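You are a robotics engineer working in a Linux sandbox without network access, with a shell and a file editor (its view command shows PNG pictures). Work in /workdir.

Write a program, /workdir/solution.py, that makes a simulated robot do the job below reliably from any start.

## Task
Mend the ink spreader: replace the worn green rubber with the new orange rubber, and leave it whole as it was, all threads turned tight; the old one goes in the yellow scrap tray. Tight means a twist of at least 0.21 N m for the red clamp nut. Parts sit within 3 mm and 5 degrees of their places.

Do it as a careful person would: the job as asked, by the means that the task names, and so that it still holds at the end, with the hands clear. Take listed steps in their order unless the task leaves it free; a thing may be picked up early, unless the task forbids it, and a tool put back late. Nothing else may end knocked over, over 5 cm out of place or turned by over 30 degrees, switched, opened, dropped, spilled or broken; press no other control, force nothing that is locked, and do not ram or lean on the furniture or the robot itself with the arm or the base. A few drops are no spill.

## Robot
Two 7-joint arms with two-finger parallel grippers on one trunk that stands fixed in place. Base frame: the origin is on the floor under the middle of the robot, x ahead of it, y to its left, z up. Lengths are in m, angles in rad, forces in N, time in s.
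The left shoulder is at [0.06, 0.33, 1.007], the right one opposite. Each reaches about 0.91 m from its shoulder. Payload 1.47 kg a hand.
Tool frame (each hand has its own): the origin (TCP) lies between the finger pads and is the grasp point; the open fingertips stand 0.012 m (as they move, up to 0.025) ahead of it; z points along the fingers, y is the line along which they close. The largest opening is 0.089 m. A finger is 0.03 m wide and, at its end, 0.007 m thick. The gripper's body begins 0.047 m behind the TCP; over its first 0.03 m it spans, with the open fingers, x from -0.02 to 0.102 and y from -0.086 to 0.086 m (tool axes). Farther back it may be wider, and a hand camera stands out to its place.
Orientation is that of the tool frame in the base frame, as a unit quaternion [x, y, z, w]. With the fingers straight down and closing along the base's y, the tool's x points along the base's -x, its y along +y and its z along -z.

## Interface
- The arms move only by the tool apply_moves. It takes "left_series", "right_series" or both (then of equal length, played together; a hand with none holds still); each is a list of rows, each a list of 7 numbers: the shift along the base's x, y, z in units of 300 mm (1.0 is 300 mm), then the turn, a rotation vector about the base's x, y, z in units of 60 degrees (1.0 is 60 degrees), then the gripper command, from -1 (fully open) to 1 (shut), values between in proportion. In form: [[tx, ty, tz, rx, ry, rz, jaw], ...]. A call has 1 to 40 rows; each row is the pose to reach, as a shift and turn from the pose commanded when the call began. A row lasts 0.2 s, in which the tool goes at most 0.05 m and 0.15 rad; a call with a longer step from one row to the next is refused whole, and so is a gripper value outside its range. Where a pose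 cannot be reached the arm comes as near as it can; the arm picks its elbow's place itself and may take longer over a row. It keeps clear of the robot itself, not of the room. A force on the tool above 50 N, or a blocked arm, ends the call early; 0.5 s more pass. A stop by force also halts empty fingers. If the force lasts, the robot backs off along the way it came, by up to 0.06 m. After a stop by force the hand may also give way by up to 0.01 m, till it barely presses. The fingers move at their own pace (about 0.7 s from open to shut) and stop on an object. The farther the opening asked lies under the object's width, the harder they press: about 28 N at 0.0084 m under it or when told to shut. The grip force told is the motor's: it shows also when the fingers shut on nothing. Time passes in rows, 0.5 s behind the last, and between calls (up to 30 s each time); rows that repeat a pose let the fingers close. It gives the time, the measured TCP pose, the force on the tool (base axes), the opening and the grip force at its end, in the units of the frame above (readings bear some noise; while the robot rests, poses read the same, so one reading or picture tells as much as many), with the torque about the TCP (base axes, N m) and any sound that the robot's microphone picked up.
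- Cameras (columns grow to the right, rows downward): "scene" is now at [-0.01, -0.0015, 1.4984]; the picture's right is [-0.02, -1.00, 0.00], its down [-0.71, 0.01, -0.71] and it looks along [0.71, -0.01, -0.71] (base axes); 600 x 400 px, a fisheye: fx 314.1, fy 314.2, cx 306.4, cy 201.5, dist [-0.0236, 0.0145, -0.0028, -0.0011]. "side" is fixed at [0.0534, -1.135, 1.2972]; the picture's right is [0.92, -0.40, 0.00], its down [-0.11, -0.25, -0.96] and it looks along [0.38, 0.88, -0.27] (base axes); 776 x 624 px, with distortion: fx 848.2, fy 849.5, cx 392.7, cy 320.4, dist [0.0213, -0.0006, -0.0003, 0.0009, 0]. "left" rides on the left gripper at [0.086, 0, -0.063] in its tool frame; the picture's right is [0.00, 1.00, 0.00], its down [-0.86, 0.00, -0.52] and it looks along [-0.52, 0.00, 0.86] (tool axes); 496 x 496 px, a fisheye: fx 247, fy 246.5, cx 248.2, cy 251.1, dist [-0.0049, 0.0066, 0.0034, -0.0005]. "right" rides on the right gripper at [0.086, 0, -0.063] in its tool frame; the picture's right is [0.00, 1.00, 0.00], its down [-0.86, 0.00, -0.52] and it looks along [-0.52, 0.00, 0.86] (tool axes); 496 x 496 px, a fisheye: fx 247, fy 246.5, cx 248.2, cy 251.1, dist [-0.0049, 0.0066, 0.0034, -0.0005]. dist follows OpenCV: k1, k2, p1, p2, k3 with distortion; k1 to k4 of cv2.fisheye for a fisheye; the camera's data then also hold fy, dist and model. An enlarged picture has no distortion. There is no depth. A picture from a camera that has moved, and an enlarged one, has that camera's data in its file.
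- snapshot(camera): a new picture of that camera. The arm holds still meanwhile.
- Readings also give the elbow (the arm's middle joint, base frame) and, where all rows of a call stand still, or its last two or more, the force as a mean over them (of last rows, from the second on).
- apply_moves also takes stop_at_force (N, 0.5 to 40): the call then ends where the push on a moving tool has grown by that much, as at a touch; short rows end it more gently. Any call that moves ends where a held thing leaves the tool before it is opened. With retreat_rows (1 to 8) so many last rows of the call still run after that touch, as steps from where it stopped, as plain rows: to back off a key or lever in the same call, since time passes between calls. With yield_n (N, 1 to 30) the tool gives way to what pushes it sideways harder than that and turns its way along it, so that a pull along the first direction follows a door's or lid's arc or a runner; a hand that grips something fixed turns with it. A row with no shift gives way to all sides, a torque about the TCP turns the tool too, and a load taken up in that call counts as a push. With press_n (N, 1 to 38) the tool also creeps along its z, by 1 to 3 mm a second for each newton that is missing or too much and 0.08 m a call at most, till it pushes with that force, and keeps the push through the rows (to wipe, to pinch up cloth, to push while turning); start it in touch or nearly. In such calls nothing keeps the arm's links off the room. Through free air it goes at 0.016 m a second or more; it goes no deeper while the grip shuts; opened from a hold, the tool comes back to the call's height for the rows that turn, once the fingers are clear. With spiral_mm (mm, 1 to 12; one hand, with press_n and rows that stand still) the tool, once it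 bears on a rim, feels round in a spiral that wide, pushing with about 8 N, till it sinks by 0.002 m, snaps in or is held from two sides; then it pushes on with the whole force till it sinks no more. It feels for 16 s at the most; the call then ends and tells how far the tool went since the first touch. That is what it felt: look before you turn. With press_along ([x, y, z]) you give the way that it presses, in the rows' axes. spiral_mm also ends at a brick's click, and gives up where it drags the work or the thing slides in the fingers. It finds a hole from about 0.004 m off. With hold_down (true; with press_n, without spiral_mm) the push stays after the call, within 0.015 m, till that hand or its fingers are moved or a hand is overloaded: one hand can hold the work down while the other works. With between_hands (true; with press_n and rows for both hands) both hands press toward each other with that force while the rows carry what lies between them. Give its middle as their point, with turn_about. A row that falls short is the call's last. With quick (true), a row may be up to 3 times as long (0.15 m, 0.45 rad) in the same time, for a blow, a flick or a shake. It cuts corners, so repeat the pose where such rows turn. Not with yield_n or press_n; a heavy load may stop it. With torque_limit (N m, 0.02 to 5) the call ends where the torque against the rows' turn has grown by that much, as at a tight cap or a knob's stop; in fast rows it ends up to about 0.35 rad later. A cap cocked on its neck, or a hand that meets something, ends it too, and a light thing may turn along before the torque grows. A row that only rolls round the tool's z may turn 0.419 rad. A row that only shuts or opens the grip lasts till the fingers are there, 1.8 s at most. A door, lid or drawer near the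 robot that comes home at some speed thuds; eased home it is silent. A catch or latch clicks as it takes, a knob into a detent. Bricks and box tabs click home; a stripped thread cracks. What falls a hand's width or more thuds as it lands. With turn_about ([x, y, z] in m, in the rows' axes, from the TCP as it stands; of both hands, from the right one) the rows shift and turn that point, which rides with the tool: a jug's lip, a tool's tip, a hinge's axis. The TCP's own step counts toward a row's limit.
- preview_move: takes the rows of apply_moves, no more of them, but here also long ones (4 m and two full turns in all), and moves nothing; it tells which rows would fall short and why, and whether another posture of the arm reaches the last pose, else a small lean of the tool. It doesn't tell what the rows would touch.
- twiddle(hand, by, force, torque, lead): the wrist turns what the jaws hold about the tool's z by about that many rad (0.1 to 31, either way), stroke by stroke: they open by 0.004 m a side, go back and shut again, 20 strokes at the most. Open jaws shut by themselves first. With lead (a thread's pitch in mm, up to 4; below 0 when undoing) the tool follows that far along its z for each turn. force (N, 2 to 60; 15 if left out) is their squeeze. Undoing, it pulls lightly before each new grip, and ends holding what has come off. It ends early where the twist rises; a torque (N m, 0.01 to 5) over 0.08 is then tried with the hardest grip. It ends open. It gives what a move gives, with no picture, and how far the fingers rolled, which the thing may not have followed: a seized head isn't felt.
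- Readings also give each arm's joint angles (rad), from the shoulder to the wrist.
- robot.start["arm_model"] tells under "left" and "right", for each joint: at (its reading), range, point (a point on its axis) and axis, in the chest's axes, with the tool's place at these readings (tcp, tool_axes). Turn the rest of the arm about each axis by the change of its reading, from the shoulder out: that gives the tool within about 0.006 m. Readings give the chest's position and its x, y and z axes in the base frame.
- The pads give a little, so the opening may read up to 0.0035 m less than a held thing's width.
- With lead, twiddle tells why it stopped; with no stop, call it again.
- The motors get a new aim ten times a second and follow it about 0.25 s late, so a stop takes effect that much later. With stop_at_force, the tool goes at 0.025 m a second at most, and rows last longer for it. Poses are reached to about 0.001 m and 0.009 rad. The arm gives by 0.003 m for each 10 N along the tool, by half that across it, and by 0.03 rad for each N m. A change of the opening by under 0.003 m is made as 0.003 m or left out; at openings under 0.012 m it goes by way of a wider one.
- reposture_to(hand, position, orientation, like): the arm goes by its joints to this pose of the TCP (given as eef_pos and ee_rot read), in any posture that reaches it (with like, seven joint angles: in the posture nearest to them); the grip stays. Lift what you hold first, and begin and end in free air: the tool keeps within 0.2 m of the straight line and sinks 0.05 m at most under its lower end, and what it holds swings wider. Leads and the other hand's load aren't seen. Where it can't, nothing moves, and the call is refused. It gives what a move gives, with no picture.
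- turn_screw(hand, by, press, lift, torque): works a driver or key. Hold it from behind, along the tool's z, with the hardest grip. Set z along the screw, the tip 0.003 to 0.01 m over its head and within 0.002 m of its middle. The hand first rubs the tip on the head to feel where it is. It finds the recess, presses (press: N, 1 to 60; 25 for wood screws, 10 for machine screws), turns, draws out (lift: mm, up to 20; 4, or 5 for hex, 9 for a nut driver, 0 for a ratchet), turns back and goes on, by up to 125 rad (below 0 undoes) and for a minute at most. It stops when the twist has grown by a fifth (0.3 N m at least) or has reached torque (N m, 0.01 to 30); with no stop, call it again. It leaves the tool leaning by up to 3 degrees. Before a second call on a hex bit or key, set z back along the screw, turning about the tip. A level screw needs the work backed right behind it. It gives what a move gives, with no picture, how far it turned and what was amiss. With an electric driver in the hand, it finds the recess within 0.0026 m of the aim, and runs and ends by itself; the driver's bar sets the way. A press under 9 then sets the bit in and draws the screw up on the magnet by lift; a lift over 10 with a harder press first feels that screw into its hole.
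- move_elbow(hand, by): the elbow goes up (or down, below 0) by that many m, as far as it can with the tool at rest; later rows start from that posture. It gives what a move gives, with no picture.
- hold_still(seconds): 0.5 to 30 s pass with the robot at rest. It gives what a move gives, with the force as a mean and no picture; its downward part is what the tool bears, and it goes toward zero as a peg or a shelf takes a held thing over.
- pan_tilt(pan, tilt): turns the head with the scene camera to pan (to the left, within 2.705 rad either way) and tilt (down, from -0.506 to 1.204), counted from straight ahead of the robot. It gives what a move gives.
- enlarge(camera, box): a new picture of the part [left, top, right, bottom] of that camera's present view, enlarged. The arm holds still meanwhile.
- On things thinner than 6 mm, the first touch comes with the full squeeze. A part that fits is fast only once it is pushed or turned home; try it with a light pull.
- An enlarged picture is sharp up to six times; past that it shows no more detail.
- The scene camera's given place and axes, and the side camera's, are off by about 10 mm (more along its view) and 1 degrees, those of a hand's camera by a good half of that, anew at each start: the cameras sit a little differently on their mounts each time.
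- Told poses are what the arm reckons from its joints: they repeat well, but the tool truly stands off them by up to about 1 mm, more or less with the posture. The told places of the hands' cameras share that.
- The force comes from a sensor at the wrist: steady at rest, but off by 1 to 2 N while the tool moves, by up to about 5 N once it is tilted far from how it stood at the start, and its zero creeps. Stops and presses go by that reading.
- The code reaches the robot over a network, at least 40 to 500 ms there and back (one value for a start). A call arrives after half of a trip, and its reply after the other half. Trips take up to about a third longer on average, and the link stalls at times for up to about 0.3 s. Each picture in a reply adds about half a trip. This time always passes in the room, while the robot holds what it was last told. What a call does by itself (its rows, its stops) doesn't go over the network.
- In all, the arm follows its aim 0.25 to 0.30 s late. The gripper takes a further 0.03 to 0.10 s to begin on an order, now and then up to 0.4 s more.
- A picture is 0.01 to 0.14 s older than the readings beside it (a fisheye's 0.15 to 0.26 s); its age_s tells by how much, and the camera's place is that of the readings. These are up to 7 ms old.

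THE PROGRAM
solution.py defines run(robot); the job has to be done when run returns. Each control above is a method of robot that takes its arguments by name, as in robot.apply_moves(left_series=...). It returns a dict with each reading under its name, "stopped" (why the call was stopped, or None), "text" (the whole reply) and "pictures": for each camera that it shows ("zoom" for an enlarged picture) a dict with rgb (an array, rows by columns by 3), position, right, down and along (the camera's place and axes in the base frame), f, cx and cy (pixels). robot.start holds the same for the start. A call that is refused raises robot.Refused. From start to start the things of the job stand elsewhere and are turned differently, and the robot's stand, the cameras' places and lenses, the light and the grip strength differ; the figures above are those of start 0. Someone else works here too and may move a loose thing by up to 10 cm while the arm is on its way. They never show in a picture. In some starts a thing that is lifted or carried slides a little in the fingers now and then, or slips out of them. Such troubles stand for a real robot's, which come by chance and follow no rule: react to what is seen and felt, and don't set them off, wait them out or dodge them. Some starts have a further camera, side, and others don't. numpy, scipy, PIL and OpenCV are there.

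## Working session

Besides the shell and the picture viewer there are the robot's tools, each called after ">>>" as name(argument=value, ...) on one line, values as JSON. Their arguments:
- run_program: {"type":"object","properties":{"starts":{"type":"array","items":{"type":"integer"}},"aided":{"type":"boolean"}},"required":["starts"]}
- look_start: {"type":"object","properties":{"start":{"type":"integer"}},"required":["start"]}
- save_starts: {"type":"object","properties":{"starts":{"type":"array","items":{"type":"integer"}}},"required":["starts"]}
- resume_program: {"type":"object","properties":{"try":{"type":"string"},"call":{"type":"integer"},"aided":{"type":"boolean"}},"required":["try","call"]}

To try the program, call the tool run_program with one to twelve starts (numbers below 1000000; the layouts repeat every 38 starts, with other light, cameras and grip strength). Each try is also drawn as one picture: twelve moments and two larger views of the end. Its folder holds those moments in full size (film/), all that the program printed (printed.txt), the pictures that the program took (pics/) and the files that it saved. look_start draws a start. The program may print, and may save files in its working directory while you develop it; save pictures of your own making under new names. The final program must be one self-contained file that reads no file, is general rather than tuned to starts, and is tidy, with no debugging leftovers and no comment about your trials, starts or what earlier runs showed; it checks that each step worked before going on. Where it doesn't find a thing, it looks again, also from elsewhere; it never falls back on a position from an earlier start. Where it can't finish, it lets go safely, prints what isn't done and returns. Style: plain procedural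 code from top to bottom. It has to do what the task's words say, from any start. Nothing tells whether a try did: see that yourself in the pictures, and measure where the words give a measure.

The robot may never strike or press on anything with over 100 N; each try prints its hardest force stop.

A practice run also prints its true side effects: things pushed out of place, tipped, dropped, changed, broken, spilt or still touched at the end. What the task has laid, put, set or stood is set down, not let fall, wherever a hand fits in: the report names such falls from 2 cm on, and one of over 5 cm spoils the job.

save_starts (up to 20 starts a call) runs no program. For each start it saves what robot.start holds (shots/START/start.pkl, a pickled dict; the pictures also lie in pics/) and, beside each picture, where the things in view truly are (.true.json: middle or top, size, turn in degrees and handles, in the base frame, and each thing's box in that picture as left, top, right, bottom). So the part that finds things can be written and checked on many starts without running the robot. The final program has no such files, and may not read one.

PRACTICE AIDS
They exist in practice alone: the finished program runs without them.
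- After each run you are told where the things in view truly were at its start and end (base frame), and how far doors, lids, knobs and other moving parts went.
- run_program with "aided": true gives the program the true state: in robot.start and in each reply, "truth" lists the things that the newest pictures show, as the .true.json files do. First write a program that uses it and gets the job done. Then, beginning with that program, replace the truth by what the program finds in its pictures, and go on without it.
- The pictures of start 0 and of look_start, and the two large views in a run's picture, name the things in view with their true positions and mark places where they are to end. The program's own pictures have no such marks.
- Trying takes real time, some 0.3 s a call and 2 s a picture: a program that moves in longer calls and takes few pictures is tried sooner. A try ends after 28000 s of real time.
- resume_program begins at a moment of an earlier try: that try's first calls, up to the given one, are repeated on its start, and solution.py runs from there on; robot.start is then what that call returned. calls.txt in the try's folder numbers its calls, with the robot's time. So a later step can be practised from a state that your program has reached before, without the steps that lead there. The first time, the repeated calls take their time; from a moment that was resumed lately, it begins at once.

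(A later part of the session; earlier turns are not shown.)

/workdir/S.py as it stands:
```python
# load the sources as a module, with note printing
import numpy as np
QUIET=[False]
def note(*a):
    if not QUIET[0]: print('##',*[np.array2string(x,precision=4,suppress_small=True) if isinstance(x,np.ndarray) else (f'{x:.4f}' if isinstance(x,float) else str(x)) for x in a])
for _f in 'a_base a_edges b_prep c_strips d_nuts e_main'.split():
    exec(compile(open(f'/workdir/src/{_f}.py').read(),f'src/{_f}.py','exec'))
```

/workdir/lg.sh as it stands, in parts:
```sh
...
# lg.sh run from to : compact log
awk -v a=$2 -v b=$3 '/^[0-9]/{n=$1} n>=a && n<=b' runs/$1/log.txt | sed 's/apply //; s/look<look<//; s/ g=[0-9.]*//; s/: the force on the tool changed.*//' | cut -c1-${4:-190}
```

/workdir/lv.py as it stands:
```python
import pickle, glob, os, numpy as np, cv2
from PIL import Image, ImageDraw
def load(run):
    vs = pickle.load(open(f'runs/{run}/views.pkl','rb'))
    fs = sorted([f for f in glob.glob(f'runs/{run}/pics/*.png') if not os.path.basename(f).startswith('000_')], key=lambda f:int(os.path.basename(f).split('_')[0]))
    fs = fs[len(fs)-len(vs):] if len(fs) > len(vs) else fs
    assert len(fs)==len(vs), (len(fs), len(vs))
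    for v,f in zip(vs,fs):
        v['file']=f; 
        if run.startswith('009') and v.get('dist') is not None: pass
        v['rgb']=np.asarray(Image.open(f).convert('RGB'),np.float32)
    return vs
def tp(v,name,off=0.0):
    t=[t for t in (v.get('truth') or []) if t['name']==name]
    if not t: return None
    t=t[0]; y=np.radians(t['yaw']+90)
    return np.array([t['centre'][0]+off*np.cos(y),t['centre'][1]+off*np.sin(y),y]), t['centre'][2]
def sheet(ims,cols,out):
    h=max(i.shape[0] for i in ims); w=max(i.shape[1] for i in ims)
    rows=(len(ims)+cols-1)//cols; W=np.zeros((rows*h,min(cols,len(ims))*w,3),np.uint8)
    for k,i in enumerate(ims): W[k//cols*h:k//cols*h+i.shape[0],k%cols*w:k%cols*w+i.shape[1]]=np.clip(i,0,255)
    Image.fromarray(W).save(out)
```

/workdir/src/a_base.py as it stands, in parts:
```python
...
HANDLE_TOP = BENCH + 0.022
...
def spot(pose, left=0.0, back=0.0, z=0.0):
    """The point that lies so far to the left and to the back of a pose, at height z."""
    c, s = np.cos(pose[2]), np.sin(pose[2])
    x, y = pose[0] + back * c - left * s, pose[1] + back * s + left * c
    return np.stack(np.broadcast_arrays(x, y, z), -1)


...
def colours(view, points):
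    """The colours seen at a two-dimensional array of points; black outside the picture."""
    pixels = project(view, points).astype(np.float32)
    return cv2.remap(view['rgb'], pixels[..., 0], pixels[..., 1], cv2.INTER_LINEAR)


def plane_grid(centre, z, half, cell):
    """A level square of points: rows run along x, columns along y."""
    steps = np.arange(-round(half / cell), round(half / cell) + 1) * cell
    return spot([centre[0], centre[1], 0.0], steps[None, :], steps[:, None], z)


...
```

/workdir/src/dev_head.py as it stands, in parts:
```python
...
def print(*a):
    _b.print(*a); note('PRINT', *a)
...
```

View /workdir/viz/a.png

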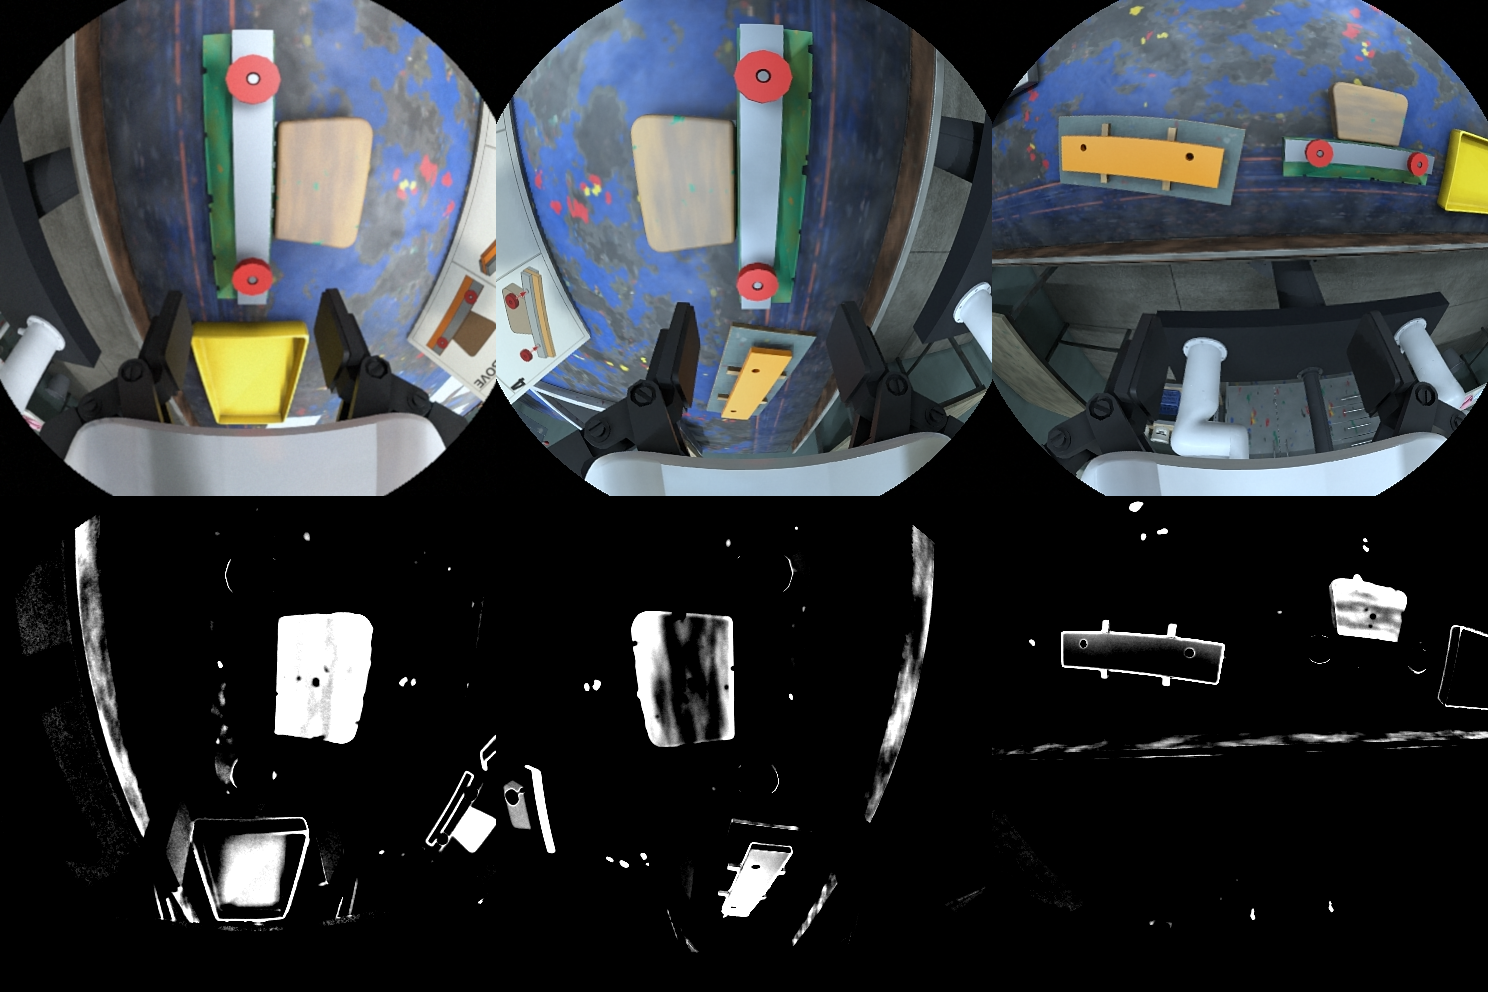

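```bash
cd /workdir; cat > t24.py <<'E'
from S import *; from lv import *
import glob,os
for r in sorted(glob.glob('runs/019*')+glob.glob('runs/020*')+glob.glob('runs/022*')):
    vs=load(os.path.basename(r))
    for h in ('left','right'):
        B=[];H=[];BR=[]
        for v in vs:
            if v.get('hand')!=h or v['dist'] is None: continue
            B.append(np.median(v['rgb'][478:494,200:300].reshape(-1,3),0))
            if 'locate_holder' in v['who'] and 'survey' not in v['who']:
                p=tp(v,'spreader holder',-0.0365)
                if p is None: continue
                g=spot(p[0],*np.mgrid[-0.04:0.04:9j,0.025:0.04:4j],HANDLE_TOP); H.append(np.median(colours(v,g).reshape(-1,3),0))
        B=np.array(B);H=np.array(H); b=np.median(B,0); gain=b.mean()/b
        w=lambda c:(c[...,0]-c[...,2])/(c[...,0]+25)
        y=lambda c:(c[...,1]-c[...,2])/np.maximum(c[...,0]-c[...,2],1)
        rb=B[:,0]/B[:,2]; gb=B[:,1]/B[:,2]
        print(r[5:],h[0],'body',b.round(),'r/b %.2f %.2f %.2f g/b %.2f %.2f'%(rb.min(),np.median(rb),rb.max(),gb.min(),gb.max()),'| warmth raw %.2f %.2f  wb %.2f %.2f | yel raw %.2f %.2f wb %.2f %.2f'%(w(H).min(),w(H).max(),w(H*gain).min(),w(H*gain).max(),y(H).min(),y(H).max(),y(H*gain).min(),y(H*gain).max()))
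E
python3 t24.py
```

```text
019_start768 l body [160. 164. 163.] r/b 0.95 0.99 1.07 g/b 0.99 1.10 | warmth raw 0.19 0.20  wb 0.20 0.21 | yel raw 0.56 0.59 wb 0.49 0.52
019_start768 r body [157. 156. 146.] r/b 1.05 1.08 1.17 g/b 1.06 1.16 | warmth raw 0.26 0.28  wb 0.22 0.23 | yel raw 0.54 0.57 wb 0.47 0.50
019_start776 l body [221. 217. 218.] r/b 0.97 1.00 1.06 g/b 0.97 1.03 | warmth raw 0.23 0.24  wb 0.22 0.23 | yel raw 0.43 0.45 wb 0.47 0.49
019_start776 r body [171. 168. 171.] r/b 0.97 1.00 1.08 g/b 0.96 1.04 | warmth raw 0.21 0.24  wb 0.21 0.24 | yel raw 0.37 0.42 wb 0.44 0.48
019_start781 l body [173. 166. 156.] r/b 1.06 1.09 1.18 g/b 1.04 1.10 | warmth raw 0.28 0.29  wb 0.22 0.23 | yel raw 0.50 0.53 wb 0.51 0.54
019_start781 r body [191. 186. 182.] r/b 1.00 1.07 1.13 g/b 1.00 1.07 | warmth raw 0.26 0.27  wb 0.23 0.23 | yel raw 0.47 0.48 wb 0.48 0.50
019_start794 l body [230. 233. 233.] r/b 0.94 0.99 1.08 g/b 0.98 1.08 | warmth raw 0.23 0.24  wb 0.24 0.25 | yel raw 0.54 0.57 wb 0.51 0.54
019_start794 r body [143. 142. 135.] r/b 0.99 1.07 1.18 g/b 1.00 1.14 | warmth raw 0.22 0.22  wb 0.18 0.18 | yel raw 0.48 0.52 wb 0.40 0.45
020_start761 l body [153. 170. 174.] r/b 0.79 0.86 0.94 g/b 0.90 1.03 | warmth raw 0.05 0.06  wb 0.16 0.16 | yel raw 0.67 0.75 wb 0.36 0.39
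020_start761 r body [185. 189. 196.] r/b 0.91 0.92 0.98 g/b 0.95 1.00 | warmth raw 0.17 0.18  wb 0.21 0.22 | yel raw 0.46 0.50 wb 0.48 0.51
020_start763 l body [203. 194. 180.] r/b 1.04 1.12 1.22 g/b 1.02 1.11 | warmth raw 0.29 0.30  wb 0.21 0.22 | yel raw 0.47 0.50 wb 0.43 0.48
020_start763 r body [166. 155. 147.] r/b 1.02 1.14 1.22 g/b 1.02 1.11 | warmth raw 0.29 0.31  wb 0.21 0.24 | yel raw 0.44 0.46 wb 0.47 0.50
020_start764 l body [195. 189. 186.] r/b 0.96 1.02 1.11 g/b 0.96 1.05 | warmth raw 0.20 0.21  wb 0.17 0.18 | yel raw 0.39 0.44 wb 0.42 0.48
020_start764 r body [200. 198. 202.] r/b 0.95 0.99 1.03 g/b 0.96 1.03 | warmth raw 0.20 0.22  wb 0.20 0.22 | yel raw 0.46 0.48 wb 0.51 0.53
020_start767 l body [215. 202. 187.] r/b 1.10 1.14 1.21 g/b 1.05 1.10 | warmth raw 0.33 0.34  wb 0.25 0.25 | yel raw 0.47 0.50 wb 0.48 0.52
020_start767 r body [175. 168. 155.] r/b 1.05 1.13 1.20 g/b 1.05 1.13 | warmth raw 0.30 0.31  wb 0.22 0.24 | yel raw 0.51 0.53 wb 0.49 0.52
020_start770 l body [225. 220. 209.] r/b 1.00 1.08 1.16 g/b 0.99 1.09 | warmth raw 0.24 0.26  wb 0.19 0.21 | yel raw 0.46 0.49 wb 0.42 0.46
020_start770 r body [196. 193. 193.] r/b 0.99 1.02 1.10 g/b 0.99 1.07 | warmth raw 0.24 0.25  wb 0.23 0.24 | yel raw 0.49 0.50 wb 0.51 0.52
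020_start773 l body [180. 172. 154.] r/b 1.13 1.17 1.32 g/b 1.08 1.18 | warmth raw 0.33 0.34  wb 0.23 0.24 | yel raw 0.51 0.53 wb 0.46 0.49
020_start773 r body [150. 138. 125.] r/b 1.15 1.20 1.27 g/b 1.09 1.15 | warmth raw 0.33 0.34  wb 0.22 0.23 | yel raw 0.50 0.52 wb 0.51 0.55
020_start779 l body [83. 87. 76.] r/b 0.98 1.08 1.16 g/b 1.00 1.18 | warmth raw 0.30 0.31  wb 0.25 0.26 | yel raw 0.45 0.46 wb 0.21 0.22
020_start779 r body [173. 164. 155.] r/b 1.05 1.11 1.16 g/b 1.03 1.10 | warmth raw 0.27 0.28  wb 0.20 0.21 | yel raw 0.46 0.48 wb 0.47 0.50
020_start780 l body [156. 152. 143.] r/b 1.03 1.08 1.19 g/b 1.02 1.12 | warmth raw 0.25 0.26  wb 0.20 0.21 | yel raw 0.51 0.55 wb 0.48 0.52
020_start780 r body [168. 166. 157.] r/b 1.02 1.06 1.15 g/b 1.03 1.11 | warmth raw 0.27 0.28  wb 0.23 0.23 | yel raw 0.53 0.54 wb 0.48 0.50
020_start784 l body [183. 183. 178.] r/b 0.99 1.02 1.13 g/b 1.01 1.12 | warmth raw 0.22 0.23  wb 0.20 0.21 | yel raw 0.52 0.57 wb 0.48 0.54
020_start784 r body [178. 175. 177.] r/b 0.99 1.02 1.10 g/b 0.99 1.07 | warmth raw 0.23 0.24  wb 0.22 0.24 | yel raw 0.44 0.48 wb 0.49 0.52
020_start789 l body [199. 189. 174.] r/b 1.12 1.15 1.25 g/b 1.06 1.13 | warmth raw 0.33 0.34  wb 0.24 0.26 | yel raw 0.48 0.51 wb 0.47 0.50
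020_start789 r body [142. 133. 120.] r/b 1.15 1.19 1.31 g/b 1.10 1.20 | warmth raw 0.33 0.34  wb 0.23 0.24 | yel raw 0.50 0.52 wb 0.49 0.53
020_start792 l body [206. 194. 186.] r/b 1.01 1.08 1.20 g/b 1.01 1.10 | warmth raw 0.26 0.28  wb 0.19 0.21 | yel raw 0.44 0.50 wb 0.49 0.56
020_start792 r body [200. 192. 188.] r/b 1.03 1.06 1.10 g/b 1.00 1.07 | warmth raw 0.25 0.27  wb 0.20 0.22 | yel raw 0.44 0.46 wb 0.49 0.51
020_start797 l body [170. 171. 166.] r/b 0.95 1.01 1.10 g/b 0.99 1.06 | warmth raw 0.18 0.22  wb 0.16 0.20 | yel raw 0.50 0.55 wb 0.44 0.49
020_start797 r body [150. 132. 118.] r/b 1.05 1.23 1.68 g/b 1.01 1.52 | warmth raw 0.25 0.26  wb 0.08 0.09 | yel raw 0.48 0.50 wb 0.63 0.71
022_start761 l body [158. 176. 190.] r/b 0.79 0.86 0.94 g/b 0.90 1.03 | warmth raw 0.05 0.06  wb 0.19 0.20 | yel raw 0.66 0.83 wb 0.46 0.50
022_start761 r body [186. 192. 198.] r/b 0.90 0.94 0.98 g/b 0.95 1.00 | warmth raw 0.16 0.19  wb 0.21 0.23 | yel raw 0.45 0.50 wb 0.45 0.48
022_start762 l body [144. 143. 142.] r/b 0.96 0.99 1.10 g/b 0.98 1.05 | warmth raw 0.19 0.20  wb 0.18 0.19 | yel raw 0.48 0.53 wb 0.47 0.52
022_start762 r body [169. 167. 164.] r/b 0.97 1.02 1.05 g/b 0.99 1.07 | warmth raw 0.21 0.23  wb 0.19 0.21 | yel raw 0.48 0.52 wb 0.48 0.52
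022_start765 l body [218. 208. 197.] r/b 1.08 1.11 1.18 g/b 1.04 1.09 | warmth raw 0.28 0.29  wb 0.21 0.22 | yel raw 0.46 0.49 wb 0.46 0.50
022_start765 r body [192. 182. 180.] r/b 1.02 1.06 1.12 g/b 1.00 1.06 | warmth raw 0.25 0.26  wb 0.21 0.22 | yel raw 0.44 0.47 wb 0.50 0.54
022_start766 l body [196. 184. 167.] r/b 1.09 1.16 1.23 g/b 1.06 1.12 | warmth raw 0.31 0.32  wb 0.21 0.22 | yel raw 0.51 0.54 wb 0.52 0.57
022_start766 r body [144. 138. 130.] r/b 1.06 1.11 1.18 g/b 1.04 1.11 | warmth raw 0.30 0.31  wb 0.24 0.25 | yel raw 0.49 0.50 wb 0.50 0.51
022_start769 l body [170. 167. 160.] r/b 1.01 1.05 1.15 g/b 1.00 1.08 | warmth raw 0.23 0.23  wb 0.19 0.19 | yel raw 0.48 0.51 wb 0.43 0.47
022_start769 r body [183. 180. 179.] r/b 0.99 1.02 1.08 g/b 0.99 1.06 | warmth raw 0.23 0.24  wb 0.22 0.23 | yel raw 0.45 0.49 wb 0.46 0.51
022_start771 l body [172. 177. 176.] r/b 0.92 0.98 1.04 g/b 0.97 1.06 | warmth raw 0.18 0.19  wb 0.20 0.21 | yel raw 0.55 0.61 wb 0.48 0.53
022_start771 r body [152. 145. 142.] r/b 1.04 1.08 1.12 g/b 1.01 1.07 | warmth raw 0.26 0.27  wb 0.22 0.22 | yel raw 0.42 0.45 wb 0.45 0.49
022_start772 l body [175. 173. 167.] r/b 0.99 1.04 1.14 g/b 1.00 1.08 | warmth raw 0.22 0.24  wb 0.19 0.21 | yel raw 0.50 0.54 wb 0.47 0.51
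022_start772 r body [174. 170. 163.] r/b 0.98 1.05 1.11 g/b 0.99 1.06 | warmth raw 0.22 0.23  wb 0.18 0.18 | yel raw 0.51 0.53 wb 0.52 0.54
022_start774 l body [185. 181. 169.] r/b 1.03 1.07 1.17 g/b 1.03 1.11 | warmth raw 0.27 0.28  wb 0.21 0.22 | yel raw 0.56 0.57 wb 0.52 0.54
022_start774 r body [144. 140. 130.] r/b 1.08 1.12 1.20 g/b 1.05 1.15 | warmth raw 0.30 0.30  wb 0.24 0.24 | yel raw 0.51 0.53 wb 0.47 0.49
022_start775 l body [188. 180. 167.] r/b 1.06 1.12 1.23 g/b 1.04 1.12 | warmth raw 0.26 0.28  wb 0.19 0.21 | yel raw 0.49 0.53 wb 0.44 0.50
022_start775 r body [189. 190. 185.] r/b 0.98 1.02 1.07 g/b 1.00 1.07 | warmth raw 0.22 0.24  wb 0.21 0.23 | yel raw 0.54 0.58 wb 0.49 0.53
022_start777 l body [182. 180. 177.] r/b 1.00 1.02 1.10 g/b 1.00 1.08 | warmth raw 0.23 0.24  wb 0.21 0.22 | yel raw 0.47 0.51 wb 0.46 0.50
022_start777 r body [177. 173. 164.] r/b 1.01 1.06 1.11 g/b 1.01 1.08 | warmth raw 0.25 0.27  wb 0.20 0.22 | yel raw 0.48 0.53 wb 0.43 0.50
022_start778 l body [166. 164. 155.] r/b 1.00 1.06 1.25 g/b 1.02 1.13 | warmth raw 0.23 0.24  wb 0.18 0.20 | yel raw 0.50 0.52 wb 0.43 0.45
022_start778 r body [151. 155. 157.] r/b 0.92 0.95 1.03 g/b 0.97 1.05 | warmth raw 0.18 0.19  wb 0.21 0.22 | yel raw 0.52 0.55 wb 0.48 0.51
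022_start782 l body [156. 154. 145.] r/b 1.01 1.06 1.17 g/b 1.00 1.13 | warmth raw 0.25 0.27  wb 0.20 0.22 | yel raw 0.49 0.52 wb 0.44 0.48
022_start782 r body [148. 155. 158.] r/b 0.91 0.94 1.01 g/b 0.97 1.04 | warmth raw 0.19 0.20  wb 0.23 0.25 | yel raw 0.55 0.59 wb 0.47 0.51
```

```bash
cd /workdir; cat > t25.py <<'E'
from lv import *
import glob,os
fs=sorted(glob.glob('shots/*/pics/000_left.png')+glob.glob('shots/*/pics/000_right.png'))
print(len(fs))
ims=[np.asarray(Image.open(f).convert('RGB'))[376:] for f in fs]
fs2=['runs/020_start779/pics/000_left.png','runs/020_start797/pics/000_right.png','runs/022_start761/pics/000_left.png']
ims=[np.asarray(Image.open(f).convert('RGB'))[376:] for f in fs2]+ims
ims=[cv2.resize(i,(186,45),interpolation=cv2.INTER_AREA) for i in ims]
sheet(ims,8,'viz/a.png')
E
python3 t25.py
```

```text
168
```

View /workdir/viz/a.png

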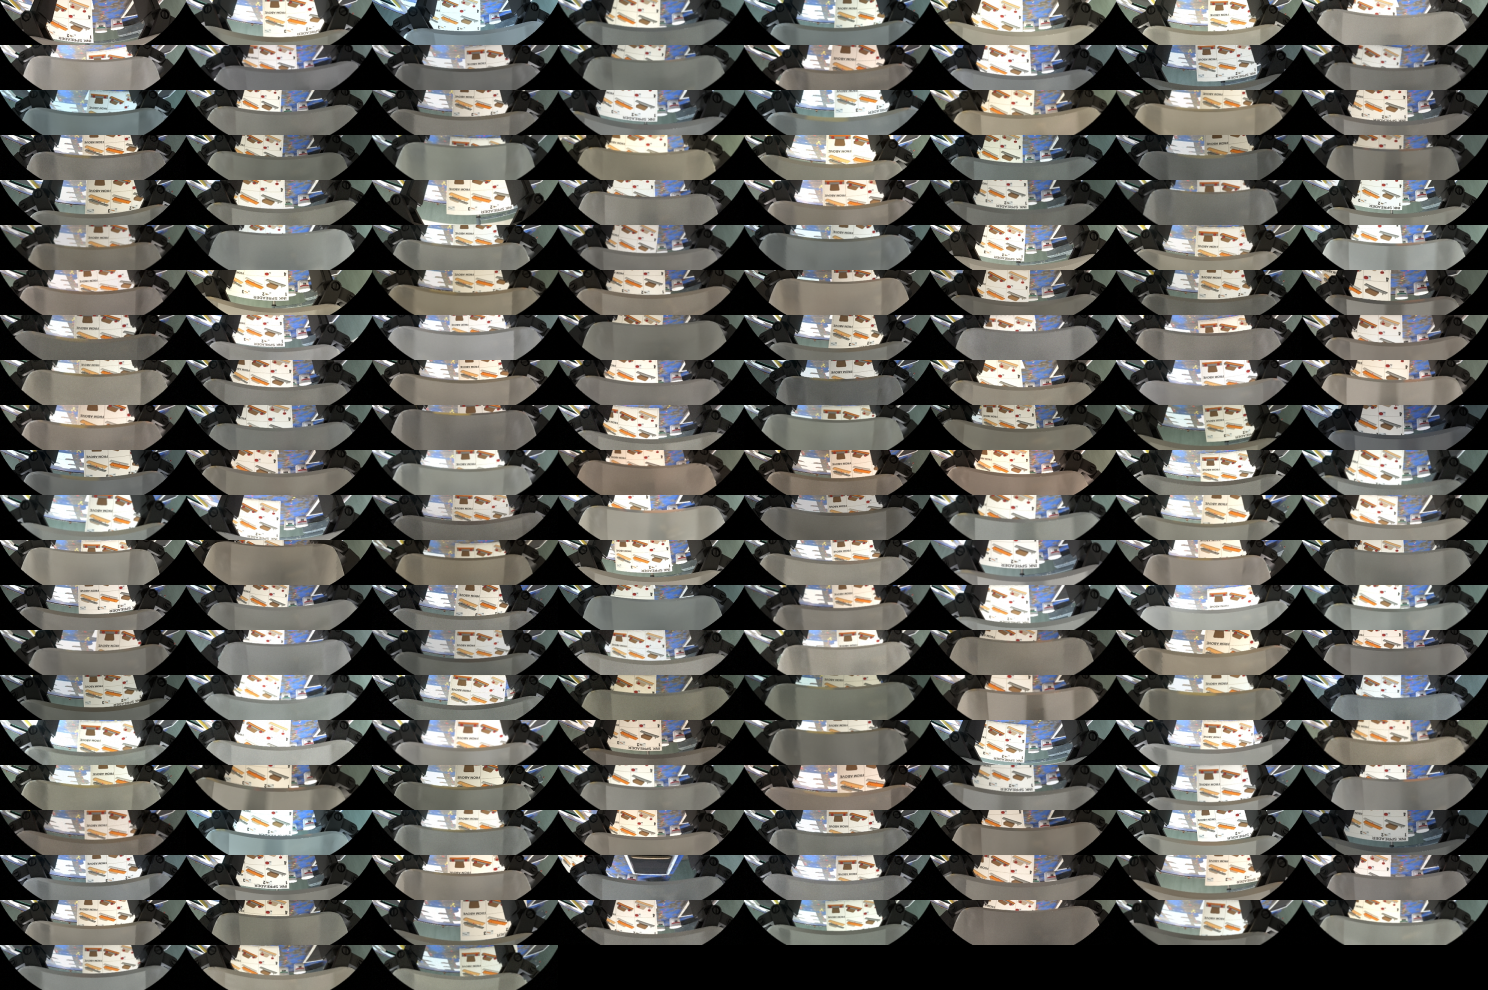

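```bash
cd /workdir; cat > t26.py <<'E'
from S import *; from lv import *
import glob,os
QUIET[0]=True
A=[]
for r in sorted(glob.glob('runs/019*')+glob.glob('runs/020*')+glob.glob('runs/022*')):
    vs=load(os.path.basename(r))
    for h in ('left','right'):
        H=[];B=[]
        for v in vs:
            if v.get('hand')!=h or v['dist'] is None: continue
            B.append(np.median(v['rgb'][490:495,200:300].reshape(-1,3),0))
            if 'calibrate' in v['who']:
                p=tp(v,'spreader holder',-0.0365)
                if p is None: continue
                g=plane_grid(spot(p[0],0,0.052),HANDLE_TOP,0.02,0.002); H.append(colours(v,g))
        c=np.median(H,(0,1,2)); b=np.median(B,0)
        A.append([c[0]/c[1],c[2]/c[1],b[0]/b[1],b[2]/b[1]])
        print(r[5:],h[0],c.round(),np.round(A[-1],2),np.round([A[-1][0]/A[-1][2],A[-1][1]/A[-1][3]],2),[round(float((x[...,0].mean()-x[...,2].mean())/(x[...,0].mean()+25)),2) for x in H])
print(np.median(A,0))
E
python3 t26.py
```

```text
019_start768 l [159. 144. 124.] [1.11 0.86 0.98 0.99] [1.13 0.87] [0.24, 0.18, 0.19, 0.25, 0.17, 0.22]
019_start768 r [188. 164. 132.] [1.15 0.81 1.01 0.94] [1.14 0.86] [0.29, 0.24, 0.23, 0.3, 0.27, 0.27]
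019_start776 l [188. 163. 144.] [1.16 0.88 1.01 1.  ] [1.14 0.88] [0.28, 0.21, 0.22, 0.28, 0.19, 0.19]
019_start776 r [199. 172. 155.] [1.16 0.9  1.02 1.03] [1.13 0.87] [0.23, 0.14, 0.13, 0.23, 0.21, 0.2]
019_start781 l [169. 144. 117.] [1.17 0.81 1.05 0.95] [1.12 0.85] [0.29, 0.28, 0.29, 0.3, 0.24, 0.24]
019_start781 r [218. 187. 158.] [1.17 0.85 1.02 0.97] [1.14 0.87] [0.29, 0.23, 0.22, 0.29, 0.26, 0.26]
019_start794 l [189. 173. 148.] [1.1  0.86 0.98 1.  ] [1.12 0.86] [0.24, 0.2, 0.21, 0.24, 0.15, 0.16]
019_start794 r [174. 151. 124.] [1.16 0.82 1.01 0.95] [1.15 0.87] [0.27, 0.22, 0.23, 0.28, 0.27, 0.26]
020_start761 l [178. 174. 164.] [1.02 0.94 0.9  1.03] [1.14 0.91] [0.12, 0.07, 0.07, 0.13, 0.06, 0.05]
020_start761 r [193. 178. 161.] [1.08 0.91 0.98 1.04] [1.11 0.87] [0.19, 0.12, 0.11, 0.19, 0.15, 0.15]
020_start763 l [171. 144. 116.] [1.19 0.81 1.05 0.94] [1.13 0.87] [0.3, 0.26, 0.27, 0.32, 0.25, 0.25]
020_start763 r [206. 170. 139.] [1.21 0.82 1.07 0.96] [1.13 0.85] [0.31, 0.25, 0.24, 0.32, 0.31, 0.3]
020_start764 l [192. 168. 149.] [1.14 0.88 1.03 0.99] [1.11 0.9 ] [0.26, 0.2, 0.21, 0.27, 0.21, 0.21]
020_start764 r [209. 186. 161.] [1.12 0.86 1.01 1.02] [1.12 0.85] [0.25, 0.17, 0.16, 0.26, 0.21, 0.2]
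020_start767 l [173. 142. 112.] [1.22 0.78 1.06 0.93] [1.15 0.85] [0.33, 0.33, 0.34, 0.34, 0.28, 0.28]
020_start767 r [209. 173. 134.] [1.21 0.78 1.04 0.93] [1.16 0.84] [0.33, 0.3, 0.3, 0.34, 0.33, 0.32]
020_start770 l [189. 163. 138.] [1.16 0.85 1.02 0.95] [1.13 0.89] [0.28, 0.23, 0.24, 0.28, 0.22, 0.22]
020_start770 r [210. 183. 157.] [1.15 0.86 1.01 1.  ] [1.13 0.86] [0.28, 0.21, 0.19, 0.29, 0.24, 0.24]
020_start773 l [176. 145. 112.] [1.21 0.77 1.05 0.9 ] [1.15 0.86] [0.35, 0.3, 0.31, 0.36, 0.31, 0.31]
020_start773 r [169. 136. 102.] [1.24 0.75 1.08 0.9 ] [1.15 0.83] [0.36, 0.31, 0.3, 0.36, 0.33, 0.33]
020_start779 l [188. 154. 125.] [1.22 0.81 0.96 0.89] [1.27 0.92] [0.32, 0.29, 0.29, 0.33, 0.29, 0.28]
020_start779 r [195. 163. 131.] [1.2  0.81 1.05 0.95] [1.14 0.85] [0.3, 0.26, 0.25, 0.31, 0.29, 0.28]
020_start780 l [155. 135. 110.] [1.15 0.81 1.03 0.95] [1.12 0.86] [0.28, 0.24, 0.25, 0.29, 0.24, 0.25]
020_start780 r [191. 165. 131.] [1.16 0.8  1.01 0.95] [1.15 0.84] [0.32, 0.24, 0.23, 0.32, 0.27, 0.26]
020_start784 l [182. 163. 137.] [1.12 0.84 1.   0.97] [1.12 0.87] [0.25, 0.21, 0.22, 0.27, 0.22, 0.21]
020_start784 r [191. 164. 142.] [1.16 0.86 1.01 1.01] [1.15 0.86] [0.26, 0.2, 0.19, 0.26, 0.22, 0.23]
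020_start789 l [179. 147. 114.] [1.21 0.78 1.06 0.92] [1.15 0.85] [0.35, 0.31, 0.31, 0.35, 0.27, 0.32]
020_start789 r [172. 140. 105.] [1.23 0.75 1.06 0.9 ] [1.16 0.83] [0.36, 0.3, 0.29, 0.37, 0.35, 0.34]
020_start792 l [195. 162. 133.] [1.2  0.82 1.05 0.96] [1.15 0.86] [0.3, 0.26, 0.26, 0.31, 0.28, 0.27]
020_start792 r [212. 181. 155.] [1.17 0.86 1.05 0.98] [1.12 0.87] [0.28, 0.23, 0.23, 0.28, 0.23, 0.23]
020_start797 l [183. 166. 144.] [1.1  0.87 1.   0.97] [1.11 0.89] [0.25, 0.18, 0.19, 0.25, 0.21, 0.21]
020_start797 r [217. 188. 160.] [1.15 0.85 1.04 0.96] [1.11 0.89] [0.26, 0.2, 0.18, 0.26, 0.24, 0.24]
022_start761 l [177. 171. 159.] [1.03 0.93 0.89 1.08] [1.16 0.86] [0.12, 0.07, 0.07, 0.13, 0.06, 0.05]
022_start761 r [193. 178. 161.] [1.08 0.91 0.97 1.03] [1.12 0.88] [0.19, 0.12, 0.11, 0.18, 0.15, 0.15]
022_start762 l [145. 128. 109.] [1.14 0.85 1.01 0.99] [1.13 0.86] [0.24, 0.2, 0.2, 0.25, 0.21, 0.21]
022_start762 r [176. 156. 136.] [1.12 0.87 1.01 0.99] [1.12 0.88] [0.23, 0.18, 0.18, 0.24, 0.18, 0.2]
022_start765 l [211. 178. 148.] [1.19 0.83 1.05 0.94] [1.13 0.88] [0.32, 0.28, 0.29, 0.33, 0.28, 0.28]
022_start765 r [200. 171. 148.] [1.16 0.86 1.05 0.99] [1.11 0.88] [0.28, 0.21, 0.2, 0.28, 0.25, 0.25]
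022_start766 l [168. 141. 110.] [1.2  0.78 1.06 0.91] [1.12 0.85] [0.34, 0.3, 0.32, 0.35, 0.28, 0.28]
022_start766 r [173. 142. 109.] [1.22 0.77 1.04 0.95] [1.17 0.8 ] [0.32, 0.29, 0.28, 0.34, 0.31, 0.31]
022_start769 l [173. 149. 124.] [1.16 0.83 1.01 0.97] [1.14 0.86] [0.27, 0.22, 0.23, 0.28, 0.22, 0.24]
022_start769 r [187. 161. 138.] [1.16 0.86 1.02 0.99] [1.14 0.86] [0.27, 0.22, 0.22, 0.27, 0.23, 0.22]
022_start771 l [166. 152. 132.] [1.1  0.87 0.96 0.99] [1.14 0.88] [0.22, 0.18, 0.19, 0.23, 0.16, 0.19]
022_start771 r [183. 152. 128.] [1.2  0.84 1.05 0.99] [1.15 0.86] [0.3, 0.23, 0.22, 0.3, 0.27, 0.27]
022_start772 l [175. 153. 130.] [1.14 0.85 1.01 0.98] [1.13 0.87] [0.27, 0.22, 0.23, 0.28, 0.21, 0.22]
022_start772 r [193. 169. 142.] [1.14 0.84 1.04 0.96] [1.1  0.87] [0.26, 0.18, 0.17, 0.26, 0.22, 0.23]
022_start774 l [169. 147. 116.] [1.15 0.79 1.02 0.93] [1.14 0.85] [0.3, 0.26, 0.27, 0.32, 0.25, 0.25]
022_start774 r [168. 141. 110.] [1.19 0.78 1.03 0.93] [1.16 0.84] [0.33, 0.27, 0.26, 0.35, 0.31, 0.3]
022_start775 l [181. 154. 127.] [1.17 0.82 1.04 0.92] [1.13 0.89] [0.3, 0.27, 0.27, 0.32, 0.27, 0.27]
022_start775 r [195. 174. 151.] [1.12 0.86 1.   0.98] [1.12 0.88] [0.25, 0.2, 0.19, 0.25, 0.21, 0.21]
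022_start777 l [174. 151. 129.] [1.15 0.85 1.01 0.98] [1.15 0.87] [0.27, 0.22, 0.23, 0.28, 0.21, 0.21]
022_start777 r [184. 160. 134.] [1.15 0.84 1.02 0.95] [1.13 0.88] [0.29, 0.23, 0.22, 0.28, 0.24, 0.25]
022_start778 l [177. 153. 125.] [1.15 0.82 1.02 0.96] [1.13 0.85] [0.28, 0.24, 0.24, 0.29, 0.25, 0.25]
022_start778 r [151. 137. 122.] [1.1  0.89 0.96 1.01] [1.15 0.88] [0.2, 0.16, 0.16, 0.21, 0.17, 0.17]
022_start782 l [140. 120. 100.] [1.17 0.83 1.02 0.95] [1.15 0.88] [0.28, 0.23, 0.23, 0.29, 0.23, 0.23]
022_start782 r [166. 150. 128.] [1.11 0.86 0.95 1.02] [1.17 0.84] [0.22, 0.15, 0.13, 0.22, 0.19, 0.18]
[1.1554251  0.84358    1.0189427  0.96580034]
```

```bash
cd /workdir; n=$(grep -n 'STEP put the right nut' runs/022_start762/log.txt | cut -d: -f1); sed -n "$((n+1)),$((n+44))p" runs/022_start762/log.txt | sed 's/apply //; s/look<look<//; s/ q=\[[^]]*\]//;s/: the force on the tool changed.*//' | cut -c1-200; n=$(grep -n 'nut on -0.0041' runs/022_start762/log.txt | cut -d: -f1); sed -n "$((n-12)),$((n+12))p" runs/022_start762/log.txt | sed 's/apply //; s/look<look<//; s/ q=\[[^]]*\]//;s/: the force on the tool changed.*//' | cut -c1-200
```

```text
354 travel<stand_by<locate_holder l t=652.5 p=[0.5815, 0.1502, 0.9449] yaw=2.9 pit=-0.2 F=[0.7, 0.7, 0.7] T=[-0.13, 0.11, -0.03] w=0.0469 g=0.1
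355 travel<stand_by<locate_holder l t=654.7 p=[0.5101, 0.2606, 0.987] yaw=91.6 pit=0.0 F=[0.4, 0.9, 0.0] T=[-0.16, 0.07, -0.03] w=0.0469 g=0.1
356 travel<stand_by<locate_holder l t=657.2 p=[0.4399, 0.3699, 1.0301] yaw=-179.9 pit=-0.1 F=[0.6, 0.8, 0.3] T=[-0.15, 0.09, -0.04] w=0.0469 g=0.0
357 travel<locate_holder<put_nut_on r t=660.5 p=[0.5669, 0.0406, 0.9751] yaw=-97.5 pit=0.1 F=[-0.2, 0.0, 0.3] T=[0.0, -0.04, 0.01] w=0.0649 g=0.0
358 snaps locate_holder pic68
      truth: new [0.564, 0.08, 0.862] -97/0; bar [0.572, 0.079, 0.871] -97/0; nut [0.581, 0.15, 0.882] 60/0
## holder [ 0.5725  0.0793 -0.1396] 0.8194 [ 0.5723  0.0789 -0.1281] [0.9167 0.9306 1.     1.     0.2083 0.8333]
359 travel<locate_nut<pick_up_nut r t=664.8 p=[0.6173, -0.0727, 0.9252] yaw=-97.5 pit=0.2 F=[0.1, 0.4, 0.1] T=[-0.05, 0.0, 0.01] w=0.0449 g=0.0
360 snaps locate_nut pic69
361 travel<locate_nut<pick_up_nut r t=667.1 p=[0.625, -0.0131, 0.9252] yaw=-97.4 pit=0.2 F=[0.1, 0.1, 0.3] T=[-0.01, 0.0, 0.01] w=0.0449 g=0.1
362 snaps locate_nut pic70
## nut [ 0.231   0.0379 -0.0941]
363 travel<take_hold<grip_nut r t=669.2 p=[0.6249, -0.0124, 0.9079] yaw=-97.4 pit=0.2 F=[0.1, 0.3, -0.1] T=[-0.04, 0.0, 0.01] w=0.0449 g=0.0
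364 hold_ rest<take_hold<grip_nut r t=670.5 p=[0.6249, -0.0124, 0.908] yaw=-97.4 pit=0.2 F=[-0.1, 0.3, -0.2] T=[-0.03, -0.03, 0.01] w=0.0449 g=0.1
365 take_hold<grip_nut<pick_up_nut r t=672.9 p=[0.6247, -0.013, 0.878] yaw=-97.4 pit=0.0 F=[0.1, 0.3, 0.3] T=[-0.05, 0.0, 0.02] w=0.0449 g=0.0
366 set_jaws<take_hold<grip_nut r t=674.4 p=[0.6247, -0.0129, 0.8783] yaw=-97.4 pit=0.2 F=[0.3, 0.2, 0.2] T=[-0.03, 0.03, 0.02] w=0.0296 g=28.1
367 lift_nut<pick_up_nut<put_nut_on r t=677.3 p=[0.6254, -0.013, 0.9237] yaw=-97.4 pit=0.2 F=[0.0, 0.2, -0.3] T=[-0.03, -0.02, 0.0] w=0.0296 g=28.3
368 travel<set_nut_on<put_nut_on r t=679.0 p=[0.5579, -0.0269, 0.923] yaw=-97.5 pit=0.2 F=[-0.2, 0.3, -0.2] T=[-0.05, -0.05, 0.0] w=0.0296 g=28.0
369 snaps set_nut_on pic71
      truth: nut [0.558, -0.028, 0.899] -75/1
370 enlar see_stud pic72
## stud [ 0.5 -0.7  0. ] 0.6258
## nut in hand [  0.3    2.   -15.12] 0.6092
371 travel<set_nut_on<put_nut_on r t=681.7 p=[0.5635, 0.0055, 0.9233] yaw=-97.4 pit=0.2 F=[0.2, 0.1, -0.2] T=[-0.01, 0.01, 0.01] w=0.0296 g=27.7
372 settle<set_nut_on<put_nut_on r t=683.3 p=[0.5637, 0.0055, 0.9178] yaw=-97.4 pit=0.1 F=[0.3, 0.4, 2.0] T=[0.01, -0.03, 0.01] w=0.0296 g=27.6
373 settle<set_nut_on<put_nut_on r t=684.6 p=[0.5626, 0.0048, 0.9179] yaw=-97.4 pit=0.1 F=[0.3, 0.6, 2.6] T=[0.01, -0.06, 0.01] w=0.0296 g=28.1
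374 settle<set_nut_on<put_nut_on r t=686.0 p=[0.5633, 0.0047, 0.918] yaw=-97.4 pit=0.1 F=[-0.9, 0.1, 3.1] T=[0.0, -0.02, 0.01] w=0.0296 g=27.8
375 set_nut_on<put_nut_on r t=687.5 p=[0.5633, 0.0045, 0.918] yaw=-97.4 pit=0.0 F=[-0.1, 0.1, 1.5] T=[-0.04, -0.02, 0.01] w=0.0296 g=27.8 !! stopped in row 3 (right hand)
376 set_nut_on<put_nut_on r t=689.1 p=[0.5637, 0.005, 0.918] yaw=-97.4 pit=0.1 F=[-0.2, -0.1, 0.8] T=[-0.02, -0.01, 0.0] w=0.0296 g=28.2 !! stopped in row 3 (right hand)
## nut on 0.0073 [-0.2 -0.1  0.8]
377 set_nut_on<put_nut_on r t=690.4 p=[0.5636, 0.0047, 0.9231] yaw=-97.4 pit=0.1 F=[0.4, 0.2, -0.5] T=[-0.03, 0.04, 0.0] w=0.0296 g=27.9
378 travel<set_nut_on<put_nut_on r t=691.9 p=[0.5586, -0.0268, 0.9228] yaw=-97.4 pit=0.1 F=[0.2, 0.1, -0.2] T=[-0.01, 0.01, 0.01] w=0.0296 g=27.4
379 snaps set_nut_on pic73
380 enlar see_stud pic74
      truth: nut [0.558, -0.028, 0.898] -75/1
## stud [ 0.6 -0.5  0. ] 0.6433
## nut in hand [  0.     1.6  -15.12] 0.6273
381 travel<set_nut_on<put_nut_on r t=694.7 p=[0.5638, 0.0043, 0.9226] yaw=-97.4 pit=0.1 F=[0.3, 0.1, 0.0] T=[-0.03, 0.02, 0.01] w=0.0296 g=27.7
382 settle<set_nut_on<put_nut_on r t=696.2 p=[0.5641, 0.0044, 0.9179] yaw=-97.4 pit=0.1 F=[0.5, 0.5, 2.3] T=[-0.05, -0.01, 0.0] w=0.0296 g=27.4
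383 settle<set_nut_on<put_nut_on r t=697.5 p=[0.5632, 0.0043, 0.918] yaw=-97.5 pit=0.1 F=[1.0, 0.3, 2.4] T=[-0.03, -0.03, 0.0] w=0.0296 g=27.9
384 set_nut_on<put_nut_on r t=699.0 p=[0.5628, 0.0042, 0.918] yaw=-97.4 pit=0.0 F=[-0.1, 0.1, 1.4] T=[-0.04, 0.02, 0.01] w=0.0296 g=27.3 !! stopped in row 3 (right hand)
385 set_nut_on<put_nut_on r t=700.6 p=[0.5634, 0.0043, 0.918] yaw=-97.5 pit=0.0 F=[0.4, -0.2, 0.6] T=[0.0, 0.02, 0.01] w=0.0296 g=28.2 !! stopped in row 3 (right hand)
## nut on 0.0073 [ 0.4 -0.2  0.6]
386 set_nut_on<put_nut_on r t=702.0 p=[0.5628, 0.0046, 0.923] yaw=-97.4 pit=0.2 F=[-0.1, 0.4, -0.3] T=[-0.07, -0.03, 0.01] w=0.0296 g=27.8
317 set_nut_on<put_nut_on l t=574.7 p=[0.5818, 0.1483, 0.9136] yaw=82.6 pit=-0.1 F=[0.4, 0.9, 0.8] T=[-0.13, 0.09, -0.02] w=0.0296 g=28.4 !! stopped in row 3 (left hand)
## nut on 0.0034 [0.4 0.9 0.8]
318 set_nut_on<put_nut_on l t=576.2 p=[0.5815, 0.1486, 0.9223] yaw=82.6 pit=-0.1 F=[0.3, 0.6, 0.1] T=[-0.12, 0.07, -0.01] w=0.0296 g=28.0
319 travel<set_nut_on<put_nut_on l t=577.7 p=[0.5856, 0.1852, 0.9225] yaw=82.6 pit=-0.1 F=[0.7, 0.6, 0.0] T=[-0.12, 0.12, -0.02] w=0.0296 g=28.2
320 snaps set_nut_on pic66
      truth: nut [0.586, 0.186, 0.902] 150/0
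321 enlar see_stud pic67
## stud [ 0.2 -0.5  0. ] 0.6902
## nut in hand [  0.4    1.8  -14.62] 0.7957
322 travel<set_nut_on<put_nut_on l t=580.4 p=[0.5813, 0.1502, 0.9224] yaw=82.6 pit=-0.1 F=[0.4, 1.1, 0.1] T=[-0.19, 0.07, -0.02] w=0.0292 g=28.0
323 settle<set_nut_on<put_nut_on l t=582.0 p=[0.5815, 0.15, 0.9165] yaw=82.6 pit=-0.1 F=[0.7, 0.8, 0.1] T=[-0.13, 0.11, -0.01] w=0.0292 g=28.1
324 set_nut_on<put_nut_on l t=583.9 p=[0.5815, 0.1503, 0.9061] yaw=82.6 pit=0.2 F=[0.5, 1.7, -1.0] T=[-0.26, 0.09, 0.0] w=0.0292 g=27.9
## nut on -0.0041 [ 0.5  1.7 -1. ]
325 set_jaws<grip_again<long_stroke l t=585.2 p=[0.5816, 0.1503, 0.907] yaw=82.6 pit=0.2 F=[0.3, 0.7, 0.6] T=[-0.14, 0.06, -0.02] w=0.0425 g=0.0
326 roll<grip_again<long_stroke l t=588.3 p=[0.5816, 0.1504, 0.9063] yaw=-38.2 pit=-0.3 F=[0.1, 0.9, 0.3] T=[-0.16, 0.01, -0.03] w=0.0425 g=0.0
327 set_jaws<grip_again<long_stroke l t=590.2 p=[0.5815, 0.15, 0.9066] yaw=-38.5 pit=-0.3 F=[0.1, 0.6, 0.3] T=[-0.17, 0.07, -0.02] w=0.0316 g=27.4
328 roll<long_stroke<put_nut_on l t=593.9 p=[0.5814, 0.15, 0.9055] yaw=6.4 pit=-0.1 F=[0.1, 0.7, 0.3] T=[-0.14, 0.06, 0.01] w=0.0316 g=27.7
329 set_jaws<grip_again<long_stroke l t=595.2 p=[0.5814, 0.15, 0.9055] yaw=6.4 pit=-0.1 F=[0.3, 0.7, 0.4] T=[-0.13, 0.05, -0.02] w=0.0425 g=0.1
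330 roll<grip_again<long_stroke l t=599.0 p=[0.5815, 0.1502, 0.9057] yaw=-41.1 pit=-0.2 F=[0.2, 0.4, 0.3] T=[-0.09, 0.03, -0.01] w=0.0425 g=0.0
331 set_jaws<grip_again<long_stroke l t=600.3 p=[0.5815, 0.1502, 0.9055] yaw=-41.3 pit=-0.2 F=[0.2, 0.8, 0.4] T=[-0.12, 0.01, -0.01] w=0.0313 g=27.8
332 roll<long_stroke<put_nut_on l t=604.0 p=[0.5813, 0.1503, 0.9045] yaw=3.6 pit=-0.2 F=[0.3, 1.2, 0.6] T=[-0.16, 0.07, -0.01] w=0.0313 g=27.7
333 comes_free<put_nut_on l t=605.5 p=[0.5813, 0.1505, 0.9068] yaw=3.6 pit=-0.0 F=[-0.1, 1.0, -2.3] T=[0.13, 0.08, -0.06] w=0.0313 g=28.3
334 hold_ rest<pull<comes_free l t=606.9 p=[0.5817, 0.1503, 0.9073] yaw=3.7 pit=-0.1 F=[0.0, 0.8, -2.3] T=[0.16, 0.08, -0.05] w=0.0313 g=27.7
## pull 2.8000
335 comes_free<put_nut_on l t=608.5 p=[0.5819, 0.1507, 0.9047] yaw=3.8 pit=-0.2 F=[1.0, 1.2, 0.5] T=[-0.18, 0.09, 0.01] w=0.0313 g=28.1
```

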